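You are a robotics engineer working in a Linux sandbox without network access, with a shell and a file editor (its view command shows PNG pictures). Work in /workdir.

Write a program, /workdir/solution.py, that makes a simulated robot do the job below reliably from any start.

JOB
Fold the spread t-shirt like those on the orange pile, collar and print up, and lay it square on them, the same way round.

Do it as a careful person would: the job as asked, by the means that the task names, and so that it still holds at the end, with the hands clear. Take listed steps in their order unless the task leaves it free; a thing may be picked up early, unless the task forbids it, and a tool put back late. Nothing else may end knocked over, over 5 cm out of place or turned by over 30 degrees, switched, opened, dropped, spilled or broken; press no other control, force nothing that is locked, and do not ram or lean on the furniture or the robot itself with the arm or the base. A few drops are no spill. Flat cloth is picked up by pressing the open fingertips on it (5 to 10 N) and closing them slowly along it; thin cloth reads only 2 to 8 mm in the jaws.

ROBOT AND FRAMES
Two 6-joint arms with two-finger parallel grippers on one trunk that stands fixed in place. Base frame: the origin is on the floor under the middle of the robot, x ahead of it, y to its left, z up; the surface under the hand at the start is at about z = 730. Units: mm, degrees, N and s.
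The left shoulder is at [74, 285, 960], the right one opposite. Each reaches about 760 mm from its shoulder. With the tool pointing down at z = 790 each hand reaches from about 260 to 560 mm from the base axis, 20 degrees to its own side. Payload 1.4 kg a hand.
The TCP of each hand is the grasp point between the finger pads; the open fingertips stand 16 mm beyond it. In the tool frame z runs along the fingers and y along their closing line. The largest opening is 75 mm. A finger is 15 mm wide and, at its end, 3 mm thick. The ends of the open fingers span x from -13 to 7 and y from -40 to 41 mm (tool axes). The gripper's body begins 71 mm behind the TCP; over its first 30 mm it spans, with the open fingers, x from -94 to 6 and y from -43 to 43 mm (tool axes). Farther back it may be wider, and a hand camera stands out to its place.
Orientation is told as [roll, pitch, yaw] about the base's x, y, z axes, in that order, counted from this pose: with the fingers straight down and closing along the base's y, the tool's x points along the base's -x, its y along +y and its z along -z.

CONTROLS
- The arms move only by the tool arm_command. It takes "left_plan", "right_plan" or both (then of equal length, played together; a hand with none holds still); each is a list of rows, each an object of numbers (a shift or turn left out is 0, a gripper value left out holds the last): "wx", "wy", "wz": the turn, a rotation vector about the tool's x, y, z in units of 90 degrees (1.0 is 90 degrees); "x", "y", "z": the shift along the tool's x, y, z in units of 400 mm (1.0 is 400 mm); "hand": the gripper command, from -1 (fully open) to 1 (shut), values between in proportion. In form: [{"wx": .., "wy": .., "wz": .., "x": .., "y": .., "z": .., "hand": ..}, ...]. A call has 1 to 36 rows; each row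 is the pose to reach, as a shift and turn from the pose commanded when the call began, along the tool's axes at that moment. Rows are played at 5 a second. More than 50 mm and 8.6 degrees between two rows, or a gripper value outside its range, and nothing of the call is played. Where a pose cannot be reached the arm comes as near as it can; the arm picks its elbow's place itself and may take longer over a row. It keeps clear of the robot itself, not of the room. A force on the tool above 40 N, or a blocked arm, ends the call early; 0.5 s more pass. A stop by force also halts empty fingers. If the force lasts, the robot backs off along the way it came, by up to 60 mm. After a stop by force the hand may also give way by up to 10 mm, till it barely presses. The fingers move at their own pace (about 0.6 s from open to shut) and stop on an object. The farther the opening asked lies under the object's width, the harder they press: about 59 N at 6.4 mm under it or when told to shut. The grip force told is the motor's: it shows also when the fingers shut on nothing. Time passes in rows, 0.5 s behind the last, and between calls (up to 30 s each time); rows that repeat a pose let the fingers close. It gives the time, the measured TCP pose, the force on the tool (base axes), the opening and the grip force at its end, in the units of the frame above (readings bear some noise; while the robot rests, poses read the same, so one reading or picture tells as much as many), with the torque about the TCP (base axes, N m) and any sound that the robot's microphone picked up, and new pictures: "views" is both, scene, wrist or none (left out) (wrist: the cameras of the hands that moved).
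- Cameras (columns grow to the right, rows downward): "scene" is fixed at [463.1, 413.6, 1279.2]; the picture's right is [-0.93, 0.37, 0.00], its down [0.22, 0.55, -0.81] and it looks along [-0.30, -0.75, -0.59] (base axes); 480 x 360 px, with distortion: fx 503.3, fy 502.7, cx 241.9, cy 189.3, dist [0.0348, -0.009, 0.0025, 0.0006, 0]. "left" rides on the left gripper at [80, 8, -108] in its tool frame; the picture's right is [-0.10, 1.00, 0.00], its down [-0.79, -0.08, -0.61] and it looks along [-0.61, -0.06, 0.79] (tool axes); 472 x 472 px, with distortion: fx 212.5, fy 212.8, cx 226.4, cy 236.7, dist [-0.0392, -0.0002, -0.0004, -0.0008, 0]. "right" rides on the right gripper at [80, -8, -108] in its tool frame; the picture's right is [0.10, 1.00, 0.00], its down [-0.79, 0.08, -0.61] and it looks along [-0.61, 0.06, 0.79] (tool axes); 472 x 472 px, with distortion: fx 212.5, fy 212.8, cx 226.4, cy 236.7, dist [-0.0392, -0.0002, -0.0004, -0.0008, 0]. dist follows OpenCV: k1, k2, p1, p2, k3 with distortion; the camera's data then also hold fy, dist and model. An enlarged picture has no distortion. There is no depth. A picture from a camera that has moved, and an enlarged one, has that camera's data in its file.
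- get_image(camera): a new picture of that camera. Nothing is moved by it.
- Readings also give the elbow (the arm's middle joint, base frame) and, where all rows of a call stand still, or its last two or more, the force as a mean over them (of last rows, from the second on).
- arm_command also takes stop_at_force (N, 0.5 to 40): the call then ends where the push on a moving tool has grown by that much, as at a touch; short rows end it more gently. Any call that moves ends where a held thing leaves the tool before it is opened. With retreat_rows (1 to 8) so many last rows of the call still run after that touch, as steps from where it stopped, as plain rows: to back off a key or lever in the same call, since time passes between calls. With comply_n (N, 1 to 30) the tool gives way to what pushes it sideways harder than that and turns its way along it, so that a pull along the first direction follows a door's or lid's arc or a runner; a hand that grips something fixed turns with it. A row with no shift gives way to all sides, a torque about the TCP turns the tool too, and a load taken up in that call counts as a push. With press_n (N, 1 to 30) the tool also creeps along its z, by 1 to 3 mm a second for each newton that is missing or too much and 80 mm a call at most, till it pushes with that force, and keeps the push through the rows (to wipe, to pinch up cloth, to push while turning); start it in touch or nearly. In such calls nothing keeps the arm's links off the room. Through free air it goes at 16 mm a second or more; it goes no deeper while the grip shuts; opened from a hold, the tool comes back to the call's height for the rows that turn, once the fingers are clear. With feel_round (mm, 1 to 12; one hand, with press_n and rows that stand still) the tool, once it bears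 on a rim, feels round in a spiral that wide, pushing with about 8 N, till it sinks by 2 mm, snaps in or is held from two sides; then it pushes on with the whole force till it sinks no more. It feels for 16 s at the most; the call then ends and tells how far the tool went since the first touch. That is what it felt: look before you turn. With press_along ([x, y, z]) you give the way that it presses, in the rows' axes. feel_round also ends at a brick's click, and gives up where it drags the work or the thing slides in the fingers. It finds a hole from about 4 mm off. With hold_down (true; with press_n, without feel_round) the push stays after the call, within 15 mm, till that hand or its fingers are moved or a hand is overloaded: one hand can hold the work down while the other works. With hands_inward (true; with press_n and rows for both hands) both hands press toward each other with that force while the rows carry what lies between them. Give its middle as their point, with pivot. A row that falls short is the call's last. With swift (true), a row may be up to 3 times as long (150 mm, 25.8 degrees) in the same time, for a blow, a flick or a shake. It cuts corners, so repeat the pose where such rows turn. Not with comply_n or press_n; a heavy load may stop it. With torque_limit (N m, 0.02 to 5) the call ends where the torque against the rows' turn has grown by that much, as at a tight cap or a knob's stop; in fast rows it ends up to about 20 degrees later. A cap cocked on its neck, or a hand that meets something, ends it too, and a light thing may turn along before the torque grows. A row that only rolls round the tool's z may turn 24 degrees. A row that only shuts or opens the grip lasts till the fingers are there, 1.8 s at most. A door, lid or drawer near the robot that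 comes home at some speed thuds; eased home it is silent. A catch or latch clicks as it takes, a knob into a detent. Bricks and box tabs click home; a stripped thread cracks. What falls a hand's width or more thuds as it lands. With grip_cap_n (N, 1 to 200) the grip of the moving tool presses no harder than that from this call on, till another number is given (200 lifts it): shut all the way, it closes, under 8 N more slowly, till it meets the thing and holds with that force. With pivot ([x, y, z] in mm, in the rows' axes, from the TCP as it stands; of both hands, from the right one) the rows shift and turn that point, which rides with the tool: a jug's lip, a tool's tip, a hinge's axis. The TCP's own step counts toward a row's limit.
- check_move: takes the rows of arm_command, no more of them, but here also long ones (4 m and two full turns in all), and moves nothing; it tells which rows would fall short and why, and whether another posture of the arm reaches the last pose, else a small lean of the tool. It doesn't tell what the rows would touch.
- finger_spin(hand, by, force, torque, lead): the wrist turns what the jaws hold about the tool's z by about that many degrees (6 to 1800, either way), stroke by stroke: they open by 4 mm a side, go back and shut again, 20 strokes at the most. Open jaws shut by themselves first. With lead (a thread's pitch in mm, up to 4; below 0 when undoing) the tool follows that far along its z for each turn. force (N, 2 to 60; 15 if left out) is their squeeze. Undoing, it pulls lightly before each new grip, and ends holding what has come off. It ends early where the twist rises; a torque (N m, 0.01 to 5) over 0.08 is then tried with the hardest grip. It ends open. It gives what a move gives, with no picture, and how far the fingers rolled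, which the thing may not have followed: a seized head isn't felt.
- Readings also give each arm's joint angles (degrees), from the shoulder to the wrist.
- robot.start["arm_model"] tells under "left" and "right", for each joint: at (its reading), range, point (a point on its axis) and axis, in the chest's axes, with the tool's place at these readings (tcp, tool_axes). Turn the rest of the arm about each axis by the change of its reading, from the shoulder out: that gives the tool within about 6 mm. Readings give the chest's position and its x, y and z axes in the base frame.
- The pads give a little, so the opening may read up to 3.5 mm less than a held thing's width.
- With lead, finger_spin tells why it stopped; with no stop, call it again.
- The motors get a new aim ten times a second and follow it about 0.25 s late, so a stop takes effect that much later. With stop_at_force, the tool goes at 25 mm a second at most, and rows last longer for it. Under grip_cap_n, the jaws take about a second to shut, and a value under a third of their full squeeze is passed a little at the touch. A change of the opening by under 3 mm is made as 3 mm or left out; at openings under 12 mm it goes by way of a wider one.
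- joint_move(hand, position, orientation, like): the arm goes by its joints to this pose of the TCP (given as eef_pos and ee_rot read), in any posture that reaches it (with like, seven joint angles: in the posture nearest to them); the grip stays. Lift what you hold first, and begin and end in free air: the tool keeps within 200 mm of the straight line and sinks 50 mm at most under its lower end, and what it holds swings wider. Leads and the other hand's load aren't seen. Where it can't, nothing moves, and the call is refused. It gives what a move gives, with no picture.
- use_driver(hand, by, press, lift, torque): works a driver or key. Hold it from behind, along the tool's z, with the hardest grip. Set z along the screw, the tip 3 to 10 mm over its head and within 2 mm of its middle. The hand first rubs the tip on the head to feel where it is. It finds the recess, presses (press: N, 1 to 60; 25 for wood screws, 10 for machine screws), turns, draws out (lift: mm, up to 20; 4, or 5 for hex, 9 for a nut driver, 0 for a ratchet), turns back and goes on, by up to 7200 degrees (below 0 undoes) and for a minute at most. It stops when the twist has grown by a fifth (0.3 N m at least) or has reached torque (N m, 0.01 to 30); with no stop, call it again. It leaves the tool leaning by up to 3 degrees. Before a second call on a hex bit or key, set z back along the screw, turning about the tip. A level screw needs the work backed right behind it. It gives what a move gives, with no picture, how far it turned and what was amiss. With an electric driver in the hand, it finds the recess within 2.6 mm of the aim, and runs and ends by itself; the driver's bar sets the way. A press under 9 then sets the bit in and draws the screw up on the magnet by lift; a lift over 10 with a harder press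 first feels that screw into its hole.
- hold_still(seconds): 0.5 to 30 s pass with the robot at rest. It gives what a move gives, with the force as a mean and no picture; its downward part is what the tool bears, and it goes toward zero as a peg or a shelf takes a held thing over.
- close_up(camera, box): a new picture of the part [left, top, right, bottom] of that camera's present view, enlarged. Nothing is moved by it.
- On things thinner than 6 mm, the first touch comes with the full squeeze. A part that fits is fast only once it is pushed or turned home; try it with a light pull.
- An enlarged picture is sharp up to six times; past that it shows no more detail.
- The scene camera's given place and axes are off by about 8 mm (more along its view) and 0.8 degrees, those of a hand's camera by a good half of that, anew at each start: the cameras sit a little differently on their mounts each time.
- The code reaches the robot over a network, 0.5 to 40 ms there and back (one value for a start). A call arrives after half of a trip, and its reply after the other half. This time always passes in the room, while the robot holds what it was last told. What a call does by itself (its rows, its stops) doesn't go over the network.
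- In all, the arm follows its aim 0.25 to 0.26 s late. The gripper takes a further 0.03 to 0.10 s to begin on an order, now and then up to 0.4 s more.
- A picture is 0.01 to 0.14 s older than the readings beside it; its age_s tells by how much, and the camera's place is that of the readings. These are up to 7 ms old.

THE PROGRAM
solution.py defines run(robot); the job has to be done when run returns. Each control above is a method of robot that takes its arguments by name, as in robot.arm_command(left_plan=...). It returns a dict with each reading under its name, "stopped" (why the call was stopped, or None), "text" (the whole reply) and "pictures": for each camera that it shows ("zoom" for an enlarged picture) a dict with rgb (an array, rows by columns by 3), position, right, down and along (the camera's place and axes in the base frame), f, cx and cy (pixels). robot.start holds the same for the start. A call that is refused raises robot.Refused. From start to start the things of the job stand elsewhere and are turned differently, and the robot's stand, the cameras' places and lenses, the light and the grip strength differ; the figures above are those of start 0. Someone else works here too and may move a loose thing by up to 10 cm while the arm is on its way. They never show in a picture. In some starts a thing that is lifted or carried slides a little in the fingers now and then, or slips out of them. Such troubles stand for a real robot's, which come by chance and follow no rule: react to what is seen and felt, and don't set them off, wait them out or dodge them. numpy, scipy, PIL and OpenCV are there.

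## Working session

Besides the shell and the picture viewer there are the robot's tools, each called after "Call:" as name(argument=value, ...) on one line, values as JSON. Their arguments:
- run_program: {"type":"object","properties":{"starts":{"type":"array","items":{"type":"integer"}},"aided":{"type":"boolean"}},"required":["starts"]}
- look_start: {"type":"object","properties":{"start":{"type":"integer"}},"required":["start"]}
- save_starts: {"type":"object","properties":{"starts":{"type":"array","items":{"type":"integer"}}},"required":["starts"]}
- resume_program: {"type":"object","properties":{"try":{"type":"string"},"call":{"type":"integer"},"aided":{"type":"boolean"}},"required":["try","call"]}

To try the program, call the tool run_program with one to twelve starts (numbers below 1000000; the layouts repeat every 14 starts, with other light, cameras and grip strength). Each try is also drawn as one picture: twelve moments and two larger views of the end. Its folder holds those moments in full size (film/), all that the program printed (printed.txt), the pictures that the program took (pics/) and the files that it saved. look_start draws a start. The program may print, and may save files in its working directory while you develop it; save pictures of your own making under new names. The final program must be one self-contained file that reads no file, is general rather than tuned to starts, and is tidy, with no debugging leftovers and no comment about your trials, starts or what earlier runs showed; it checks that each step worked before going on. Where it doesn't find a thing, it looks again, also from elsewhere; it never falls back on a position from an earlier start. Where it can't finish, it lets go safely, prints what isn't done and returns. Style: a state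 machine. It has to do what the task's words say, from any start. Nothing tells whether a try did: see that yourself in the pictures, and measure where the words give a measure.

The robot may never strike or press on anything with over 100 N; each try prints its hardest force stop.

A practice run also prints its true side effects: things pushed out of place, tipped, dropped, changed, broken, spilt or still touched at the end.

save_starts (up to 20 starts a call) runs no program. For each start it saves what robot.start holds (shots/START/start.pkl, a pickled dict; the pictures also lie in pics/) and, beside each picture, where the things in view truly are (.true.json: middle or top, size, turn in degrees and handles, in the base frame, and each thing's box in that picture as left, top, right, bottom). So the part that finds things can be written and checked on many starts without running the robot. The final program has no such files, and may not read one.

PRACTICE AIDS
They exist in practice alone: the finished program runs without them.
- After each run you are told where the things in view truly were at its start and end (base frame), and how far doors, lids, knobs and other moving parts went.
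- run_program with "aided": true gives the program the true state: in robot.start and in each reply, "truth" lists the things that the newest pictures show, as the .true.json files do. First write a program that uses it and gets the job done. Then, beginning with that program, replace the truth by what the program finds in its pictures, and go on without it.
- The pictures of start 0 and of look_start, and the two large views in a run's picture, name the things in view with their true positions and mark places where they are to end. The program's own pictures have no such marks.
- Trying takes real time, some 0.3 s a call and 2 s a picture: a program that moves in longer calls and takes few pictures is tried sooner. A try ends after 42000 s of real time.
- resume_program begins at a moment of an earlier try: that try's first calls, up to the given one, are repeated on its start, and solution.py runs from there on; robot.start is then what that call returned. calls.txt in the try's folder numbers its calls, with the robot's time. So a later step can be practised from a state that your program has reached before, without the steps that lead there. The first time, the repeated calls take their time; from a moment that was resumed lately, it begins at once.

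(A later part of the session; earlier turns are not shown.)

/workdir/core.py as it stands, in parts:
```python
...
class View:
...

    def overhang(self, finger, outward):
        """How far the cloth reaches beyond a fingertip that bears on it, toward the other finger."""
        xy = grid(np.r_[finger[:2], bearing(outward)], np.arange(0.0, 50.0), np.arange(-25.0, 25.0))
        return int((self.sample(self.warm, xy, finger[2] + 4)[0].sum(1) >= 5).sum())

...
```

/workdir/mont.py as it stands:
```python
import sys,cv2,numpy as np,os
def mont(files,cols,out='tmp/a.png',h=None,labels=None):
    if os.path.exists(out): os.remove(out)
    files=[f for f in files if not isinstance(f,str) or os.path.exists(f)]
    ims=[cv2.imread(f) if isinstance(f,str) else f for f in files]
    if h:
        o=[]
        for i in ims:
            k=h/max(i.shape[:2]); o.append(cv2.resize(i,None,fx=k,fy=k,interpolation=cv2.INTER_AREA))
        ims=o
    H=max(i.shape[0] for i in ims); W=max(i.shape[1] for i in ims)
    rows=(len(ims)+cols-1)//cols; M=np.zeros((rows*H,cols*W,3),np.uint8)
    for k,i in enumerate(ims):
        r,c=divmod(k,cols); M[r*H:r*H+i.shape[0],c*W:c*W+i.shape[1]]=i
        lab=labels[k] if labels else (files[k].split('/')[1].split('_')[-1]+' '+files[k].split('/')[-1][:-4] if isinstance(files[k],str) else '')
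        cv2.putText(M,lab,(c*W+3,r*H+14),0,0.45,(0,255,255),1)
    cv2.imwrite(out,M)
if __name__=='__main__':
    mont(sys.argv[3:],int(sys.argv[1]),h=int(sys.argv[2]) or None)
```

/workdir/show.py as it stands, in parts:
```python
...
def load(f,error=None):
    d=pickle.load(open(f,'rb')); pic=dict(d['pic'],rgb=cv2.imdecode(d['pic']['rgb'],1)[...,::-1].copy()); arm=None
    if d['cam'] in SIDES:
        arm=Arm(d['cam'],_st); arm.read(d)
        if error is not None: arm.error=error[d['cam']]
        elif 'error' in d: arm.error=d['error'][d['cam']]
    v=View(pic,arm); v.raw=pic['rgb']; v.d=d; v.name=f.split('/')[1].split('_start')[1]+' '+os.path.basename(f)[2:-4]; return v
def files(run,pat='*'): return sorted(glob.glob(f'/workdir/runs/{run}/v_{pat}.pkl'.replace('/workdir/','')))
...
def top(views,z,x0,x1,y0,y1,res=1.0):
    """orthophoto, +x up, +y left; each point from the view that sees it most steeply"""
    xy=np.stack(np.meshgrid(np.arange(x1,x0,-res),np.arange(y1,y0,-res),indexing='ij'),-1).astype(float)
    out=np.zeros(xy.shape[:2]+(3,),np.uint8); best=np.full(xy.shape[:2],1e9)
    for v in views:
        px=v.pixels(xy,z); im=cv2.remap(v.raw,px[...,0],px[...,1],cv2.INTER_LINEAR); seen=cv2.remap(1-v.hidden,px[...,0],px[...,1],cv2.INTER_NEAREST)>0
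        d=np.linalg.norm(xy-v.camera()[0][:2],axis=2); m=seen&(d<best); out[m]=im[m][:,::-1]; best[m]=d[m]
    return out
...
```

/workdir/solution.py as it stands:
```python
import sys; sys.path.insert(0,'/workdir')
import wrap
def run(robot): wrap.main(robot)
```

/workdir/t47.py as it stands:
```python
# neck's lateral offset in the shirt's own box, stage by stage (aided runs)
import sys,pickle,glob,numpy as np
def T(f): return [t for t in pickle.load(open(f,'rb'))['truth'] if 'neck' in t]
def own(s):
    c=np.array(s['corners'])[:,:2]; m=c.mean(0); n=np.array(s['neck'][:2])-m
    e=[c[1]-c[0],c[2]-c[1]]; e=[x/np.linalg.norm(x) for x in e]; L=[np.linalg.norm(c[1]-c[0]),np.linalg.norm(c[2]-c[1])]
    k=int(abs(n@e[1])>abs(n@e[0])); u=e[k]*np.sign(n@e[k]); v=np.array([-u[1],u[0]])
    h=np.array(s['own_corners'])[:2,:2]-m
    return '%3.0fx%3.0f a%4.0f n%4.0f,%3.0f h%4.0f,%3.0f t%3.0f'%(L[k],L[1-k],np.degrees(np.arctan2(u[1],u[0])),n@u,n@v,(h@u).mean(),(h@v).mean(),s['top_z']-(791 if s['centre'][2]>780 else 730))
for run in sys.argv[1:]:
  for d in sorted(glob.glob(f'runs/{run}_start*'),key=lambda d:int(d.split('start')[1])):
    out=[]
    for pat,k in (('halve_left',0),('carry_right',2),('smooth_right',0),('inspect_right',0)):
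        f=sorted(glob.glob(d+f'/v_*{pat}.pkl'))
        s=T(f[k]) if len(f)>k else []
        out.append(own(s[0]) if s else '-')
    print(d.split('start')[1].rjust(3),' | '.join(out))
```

```bash
cd /workdir && cp tmp/sol_048.py solution.py; python t47.py 067; for d in runs/067_start*; do echo ${d#runs/} $(awk '/== halve/,/== carry/' $d/log.txt | grep "> located" | head -1| sed 's/.*\[//; s/\].*//') $(grep -E "overhang|again" $d/log.txt | sed 's/  > //; s/overhang/oh/' | tr '\n' ';') $(grep "> laid" $d/log.txt | tail -1); done; python t48.py 067
```

```text
160 374x151 a -89 n 191,  5 h-184, -6 t 37 | 168x173 a  95 n  92,  8 h  79, -1 t 47 | 178x176 a  -4 n  78, 12 h  89,  1 t 46 | 177x178 a  -4 n  79, 12 h  90,  1 t 36
161 370x142 a -91 n 188, -1 h-179,  1 t 35 | 165x170 a  91 n  88, 17 h  79, -7 t 44 | 167x164 a   6 n  76,  3 h  79,-13 t 43 | 168x165 a   5 n  74, 11 h  81,-13 t 36
162 371x161 a -84 n 193,  4 h-174, -9 t 24 | 173x172 a 102 n  77, -2 h  76, 10 t 41 | 176x167 a   3 n  63, -8 h  86,  8 t 39 | 178x168 a   3 n  64, -5 h  86,  6 t 34
163 374x167 a -95 n 192,  3 h-183, -6 t 29 | 174x170 a  93 n  96, -0 h  78,  4 t 46 | 177x177 a  -2 n  96, -6 h  85,  4 t 40 | 180x183 a  -4 n  94, -0 h  87,  6 t 33
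164 375x171 a -89 n 195,  4 h-171,  2 t 39 | 177x178 a 105 n  76,-20 h  81, -5 t 44 | 186x164 a  10 n  58,-22 h  88, -3 t 48 | 186x165 a  10 n  57,-21 h  87, -4 t 48
165 375x148 a -93 n 192, -2 h-176, -1 t 35 | 169x169 a  95 n  85,  8 h  81,  4 t 36 | 191x157 a  -5 n  73, 15 h  85, 10 t 40 | 192x159 a  -7 n  71, 18 h  85, 11 t 33
166 380x152 a -88 n 192, 11 h-183, -2 t 23 | 178x172 a  95 n  60,  1 h  88,  4 t 43 | 187x168 a  -1 n  66, -4 h  93,  4 t 41 | 189x169 a  -1 n  65, -0 h  93,  5 t 34
167 374x157 a -93 n 192,  0 h-180, -2 t 25 | 177x170 a 101 n  90,  0 h  72, -4 t 50 | 164x156 a  -1 n  85, -1 h  79, -1 t 44 | 164x159 a  -2 n  85,  2 h  80, -0 t 36
168 368x138 a -87 n 189,-12 h-183, -8 t 29 | 168x169 a 100 n  85,  8 h  79,  4 t 46 | 174x163 a   0 n  75,  3 h  87, -0 t 45 | 174x163 a   0 n  74,  6 h  87, -0 t 39
169 377x151 a -90 n 191, 12 h-178, -4 t 31 | 175x167 a 101 n  91, -5 h  74, -9 t 46 | 173x161 a   2 n  84, -3 h  82, -4 t 47 | 172x163 a   1 n  82,  1 h  82, -3 t 40
170 380x115 a -90 n 186,  2 h-183,-26 t 28 | 153x168 a 121 n  43,-21 h  72, 11 t 62 | 171x155 a  15 n  92,-16 h  78,  7 t 38 | 174x162 a  13 n  91,-11 h  78, 10 t 34
171 373x151 a -88 n 190,  5 h-184, -8 t 38 | 183x168 a  97 n  97,  6 h  72, 12 t 41 | 167x173 a  -3 n  91,  1 h  80,  8 t 40 | 167x170 a  -2 n  90,  2 h  81,  5 t 39
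067_start160 502.7 -109.6 93.9 86.4 94.4 78.6 85. oh left 24;oh right 31;oh left 23;oh right 27; > laid [-5.1 8.8 1.1 -5. 13.1 30.2] 40.31 1.0
067_start161 487.7 -105.6 92.4 86.8 99. 86.7 73.9 oh left 23;oh right 33;oh left 30;oh right 24; > laid [ 0.3 8.6 4. -3.7 17.5 30.2] 42.44 1.0
067_start162 514.3 -110.1 93.8 89.6 73.7 82.6 96. oh left 24;oh right 31;oh left 19;oh again left 26;oh right 23; > laid [-4.8 9. 2.2 -0.5 16.8 30.3] 43.53 1.0
067_start163 471.3 -103.9 85.3 89.5 81.8 79.6 89.1 oh left 27;oh right 32;oh left 21;oh right 24; > laid [-2.1 -8.8 -4.9 -2.5 14.4 30.3] 38.55 1.0
067_start164 502.7 -109.4 91. 83.1 82.9 100.4 82.1 oh left 23;oh right 27;oh left 22;oh right 25; > laid [ 6.9 24.4 6.6 10.3 16.6 30.4] 51.91 1.0
067_start165 475.1 -99.4 85.7 90.6 81.8 81.4 79.9 oh left 26;oh right 32;oh left 24;oh right 22; > laid [-4. 2.6 -0.9 -1.9 10. 30.2] 38.01 0.99
067_start166 507.8 -118.8 93. 81.7 83. 83.6 85.1 oh left 25;oh right 33;oh left 25;oh right 23; > laid [ 6. 5.8 2.4 3. 12.2 30.3] 42.3 1.0
067_start167 477.5 -103.9 88.5 92.2 87.5 74. 76.1 oh left 24;oh right 32;oh left 23;oh right 23; > laid [-11.2 14.8 0.6 -10.7 18.8 30.4] 36.34 1.0
067_start168 500.5 -113.5 93.1 93.5 92.9 67.9 73.9 oh left 24;oh right 32;oh left 28;oh right 23; > laid [-6.4 11.2 -0.3 -3.1 9.3 30.3] 37.56 1.0
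067_start169 494.8 -108.4 92.3 84.5 94.9 83.8 80.1 oh left 23;oh right 31;oh left 20;oh right 24; > laid [-4.4 7.3 -0.2 -5.5 11.2 30.2] 37.04 1.0
067_start170 495.5 -121.3 91.7 82.6 80.8 71.9 88.1 oh left 25;oh right 32;oh left 32;oh right 19;oh again right 24; > laid [-0.6 23.9 9.1 -2.5 -0.8 30.1] 28.94 1.0
067_start171 504.1 -111.7 93.6 74.9 91.8 89. 82.8 oh left 23;oh right 30;oh left 24;oh right 28; > laid [ 0. 2.8 -1. -3.5 14.2 30. ] 39.58 0.99
```

View /workdir/tmp/a.png

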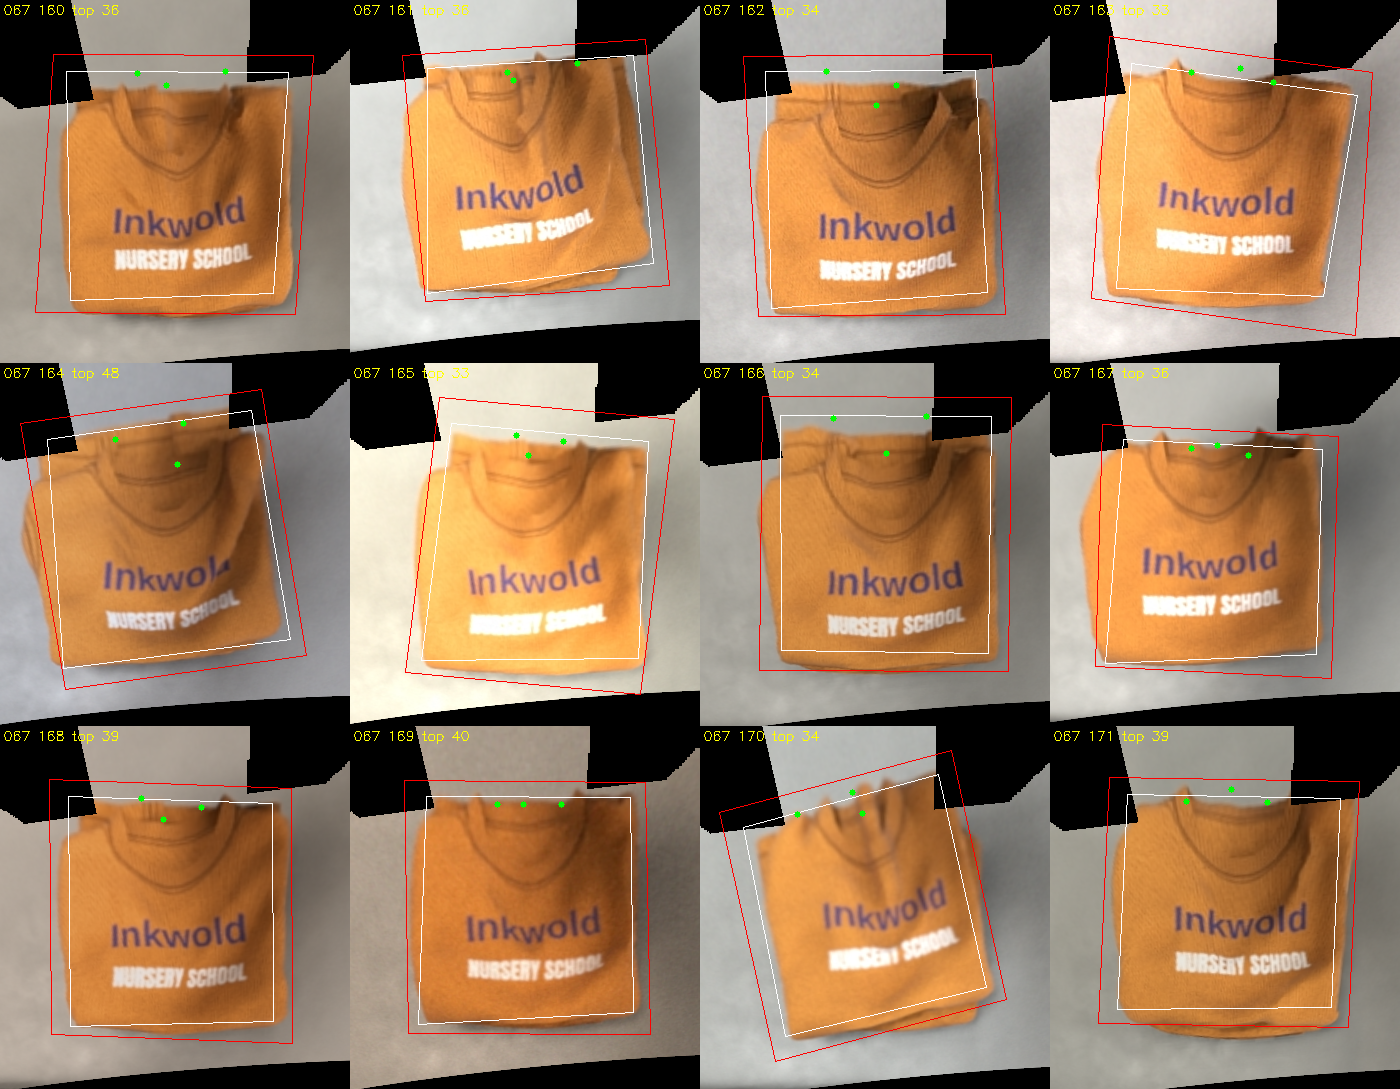

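```bash
cd /workdir && cat > t60.py <<'E'
# side and halve sequences: t60.py RUN starts
from show import *
run=sys.argv[1]; ims=[];lab=[]
for s in sys.argv[2:]:
    d=f'{run}_start{s}'
    S=files(d,'*side_*'); H=files(d,'*halve_*'); C=files(d,'*carry_right')
    ims.append(cv2.resize(top([load(f) for f in S[:2]],735,250,650,-170,350,2),(300,231))); lab.append(s+' flipped')
    ims.append(cv2.resize(load([f for f in S if 'right' in f][-1]).raw[0:290,50:410,::-1],(300,231))); lab.append(s+' side release')
    ims.append(cv2.resize(top([load(f) for f in H[:2]],737,300,700,-170,350,2),(300,231))); lab.append(s+' strip')
    L=[f for f in H if 'left' in f]; R=[f for f in H if 'right' in f]
    for f in [R[-2],L[-2],L[-1],R[-1],C[2]]:
        v=load(f); ims.append(cv2.resize(v.raw[0:290,50:410,::-1],(300,231))); lab.append(v.name)
    for f in files(d,'*lay_right'):
        v=load(f); ims.append(cv2.resize(v.raw[0:290,50:410,::-1],(300,231))); lab.append(v.name)
mont(ims,5,labels=lab)
E
python t60.py 067 164 170; for s in 164 170; do awk '/== halve/,/== carry/' runs/067_start$s/log.txt | tail -22 | cut -c1-190; done
```

```text
  #97 t101.2 r747 r tip[571,-84,780] err[-3,-2,-5] told[3,6,-4] F[-5,-2,1] op 48.0/0 
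  #98 t101.9 r756 r tip[575,-82,767] err[1,-1,5] told[-6,1,-19] F[1,0,1] op 48.0/0 
  #99 t102.6 r765 r tip[576,-82,753] err[1,0,4] told[-6,0,-18] F[1,1,2] op 48.0/0 
  #100 t104.0 r783 r tip[576,-83,743] err[2,-1,7] told[-25,-8,-46] F[-6,-3,11] op 48.0/0 
  > pressed 1.0
  > overhang right 25
  #102 t106.2 r813 r tip[572,-70,743] err[13,-6,6] told[-36,-3,-45] F[4,-2,12] op 3.5/19 
      T mid [501  71 737] top 763 neck [509 -99 735] hem [474 258 517 259] slv [458 -34 517 -36]
  #103 t106.9 r822 r tip[572,-70,743] err[13,-6,6] told[-36,-3,-45] F[3,-1,13] op 3.5/19 
  > grips [40.8 77. ] [-4.   1.7] [ 39.2 -61.7] [-3.   4.8]
  #105 t111.9 r893 l tip[425,-39,839] err[2,1,-5] told[-1,0,11] F[4,-3,-1] op 2.0/10 | r tip[580,-40,846] err[-3,0,1] told[8,3,-7] F[-6,-1,0] op 3.2/18 
      T mid [505 -25 760] top 854 neck [511 -64 829] hem [482  99 526  99] slv [474 -22 462 -59]
  > hem [501.9 108.9  88.1] [ 6.6  8.9 -1.6] [0.9] 89
  #107 t114.3 r931 l tip[429,81,753] err[-1,0,0] told[-2,6,-12] F[0,-1,1] op 2.0/10 | r tip[586,73,755] err[-4,-3,2] told[4,5,-13] F[-8,-4,2] op 3.2/18 
      T mid [510  33 743] top 778 neck [517  53 758] hem [475 116 520 131] slv [479  60 466 -11]
  #111 t120.0 r1022 l tip[431,81,752] err[1,1,-1] told[-4,5,-11] F[0,-2,2] op 18.0/0 | r tip[591,78,759] err[1,2,6] told[-1,0,-16] F[-4,-2,3] op 18.2/0 
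      T mid [513  34 743] top 779 neck [522  56 763] hem [476 117 523 133] slv [480  63 469 -12]
  #112 t121.9 r1046 l tip[436,101,865] err[5,-2,2] told[-2,0,7] F[0,1,-1] op 18.0/0 | r tip[598,101,863] err[6,2,0] told[-3,-3,16] F[-1,0,-2] op 18.2/0 
      T mid [515  38 743] top 774 neck [514 126 736] hem [475 119 521 136] slv [481  65 472 -11]
  #113 t123.7 r1052 l tip[441,247,922] err[5,-4,-3] told[-5,9,-1] F[-5,1,-1] op 18.0/0 
  #114 t125.4 r1053 l tip[314,429,976] err[0,-1,2] told[-6,-2,-1] F[3,1,2] op 18.0/0 
== carry after call 114
  #101 t112.8 r910 r tip[551,-99,769] err[1,0,8] told[1,4,-2] F[3,1,0] op 47.4/0 
  #102 t113.5 r921 r tip[553,-98,759] err[2,1,11] told[-5,1,-18] F[0,0,2] op 47.4/0 
  #103 t115.0 r945 r tip[545,-101,729] err[-6,-1,-7] told[-16,-4,-30] F[-1,-2,6] op 47.4/0 
  #104 t115.7 r955 r tip[545,-101,728] err[-6,-2,-7] told[-20,-6,-36] F[1,-1,8] op 47.4/0 
  > pressed 0.91
  > overhang again right 24
  #106 t117.9 r993 r tip[537,-89,728] err[2,-8,-7] told[-28,0,-36] F[6,0,10] op 4.8/6 
      T mid [480  56 737] top 766 neck [ 487 -111  747] hem [436 253 484 241] slv [419 -42 532 -26]
  #107 t118.6 r1006 r tip[537,-89,728] err[2,-8,-7] told[-28,0,-36] F[4,0,11] op 4.8/6 
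  > grips [40.2 44. ] [-3.4  6.9] [ 39.2 -51.9] [-17.6  -2.1]
  #109 t123.5 r1082 l tip[449,-39,840] err[5,4,-4] told[-4,-3,11] F[5,-3,0] op 3.9/18 | r tip[553,-36,842] err[-9,0,-3] told[12,3,-3] F[-8,-2,0] op 2.7/54 
      T mid [496 -27 766] top 857 neck [502 -44 850] hem [445  86 496  79] slv [441 -32 504 -23]
  > hem [492.6  93.1  93.6] [ 3.3 -6.9  0.6] [1.] 93
  #111 t125.7 r1118 l tip[446,60,756] err[4,0,3] told[-7,6,-14] F[1,-1,3] op 3.9/18 | r tip[549,65,750] err[-11,-3,-3] told[13,6,-3] F[-8,-5,2] op 2.7/54 
      T mid [498  21 744] top 772 neck [500  53 763] hem [445  87 489  90] slv [443  42 511   0]
  #115 t126.7 r1138 l tip[448,60,754] err[5,1,1] told[-9,6,-12] F[-1,-1,2] op 17.9/0 | r tip[558,69,756] err[-2,2,3] told[4,2,-9] F[-7,-5,2] op 17.9/0 
      T mid [499  22 744] top 773 neck [498  35 767] hem [445  87 486  92] slv [444  42 513   1]
  #116 t128.6 r1168 l tip[442,82,864] err[1,0,1] told[2,-2,9] F[-1,1,-2] op 17.9/0 | r tip[557,88,854] err[-1,-2,-9] told[1,0,19] F[1,1,-2] op 17.9/0 
      T mid [497  41 745] top 792 neck [492  90 770] hem [429  92 471 106] slv [438  48 516  22]
  #117 t130.3 r1179 l tip[450,226,921] err[7,-5,-3] told[-7,10,-1] F[-5,1,-1] op 17.9/0 
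  #118 t132.0 r1180 l tip[316,431,976] err[2,1,2] told[-8,-4,0] F[3,2,1] op 17.9/0 
== carry after call 118
```

View /workdir/tmp/a.png

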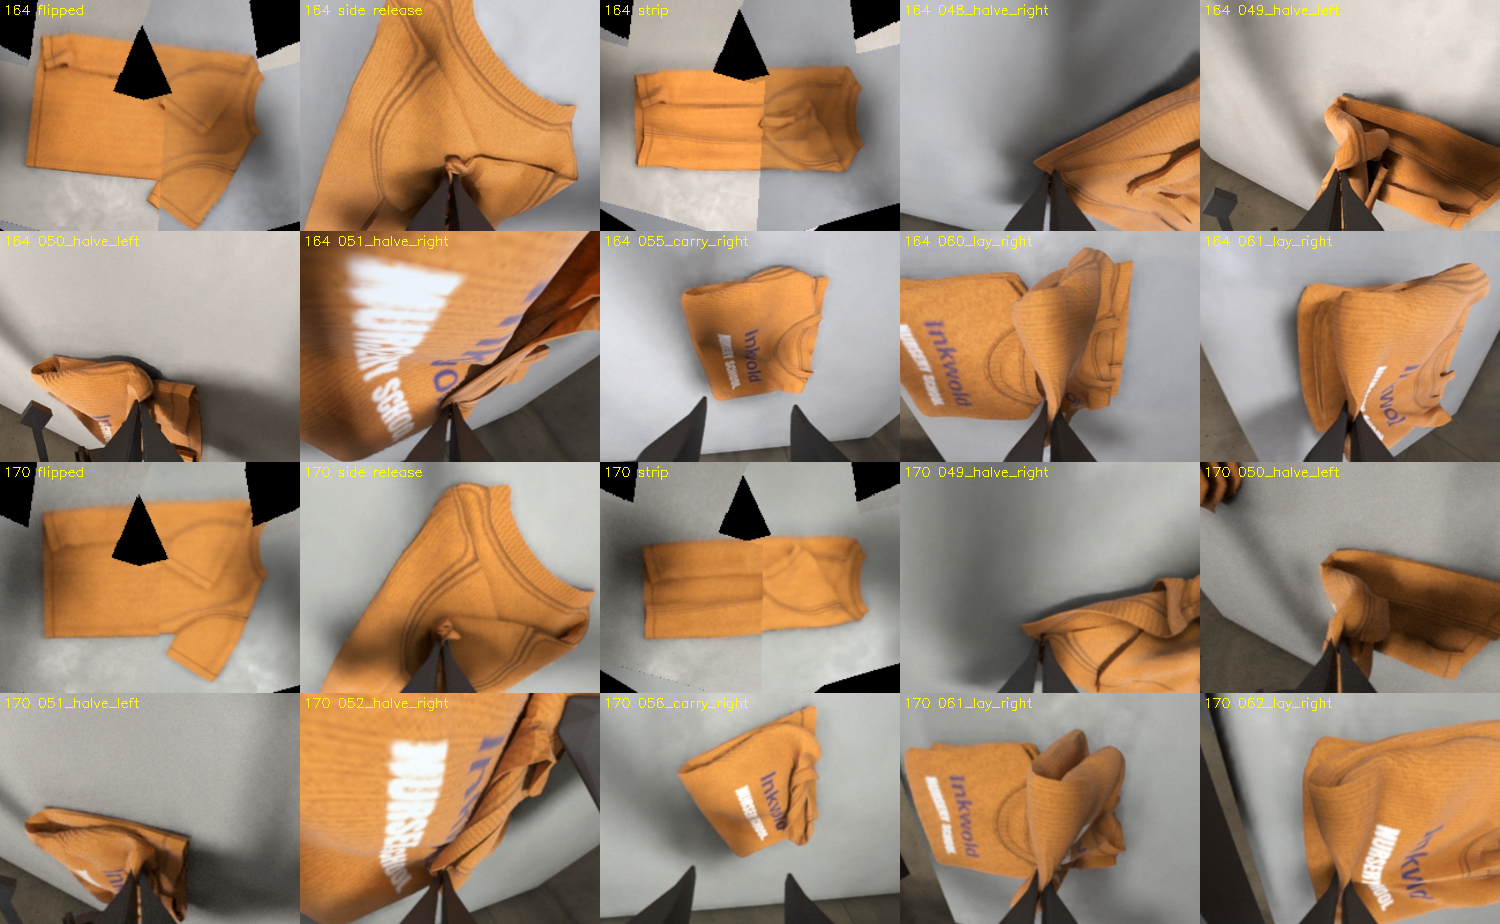

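```bash
cd /workdir && ls && wc -l p*.py && cat build.sh
```

```text
__pycache__
build.sh
cal.py
cal2.py
cal3.py
core.py
dev.py
exp.py
final.py
final_solution.py
kin.py
layvar.py
mock.py
mont.py
p1_head.py
p2_arm.py
p3_vision.py
p4_motion.py
p5_job.py
per.py
pics
rel.py
runs
shots
show.py
solution.py
stage.py
start0
t1.py
t10.py
t10f.py
t11.py
t12.py
t13.py
t14.py
t15.py
t16.py
t17.py
t18.py
t19.py
t2.py
t20.py
t21.py
t22.py
t23.py
t24.py
t25.py
t26.py
t27.py
t28.py
t29.py
t3.py
t30.py
t31.py
t32.py
t33.py
t34.py
t35.py
t36.py
t37.py
t38.py
t39.py
t4.py
t40.py
t41.py
t42.py
t43.py
t44.py
t45.py
t46.py
t47.py
t48.py
t49.py
t5.py
t50.py
t51.py
t52.py
t53.py
t54.py
t55.py
t56.py
t57.py
t58.py
t59.py
t6.py
t60.py
t7.py
t8.py
t9.py
tmp
vis.py
wrap.py
   90 p1_head.py
  166 p2_arm.py
  272 p3_vision.py
  111 p4_motion.py
  644 p5_job.py
   60 per.py
 1343 total
cat p1_head.py p2_arm.py p3_vision.py p4_motion.py p5_job.py > core.py
```

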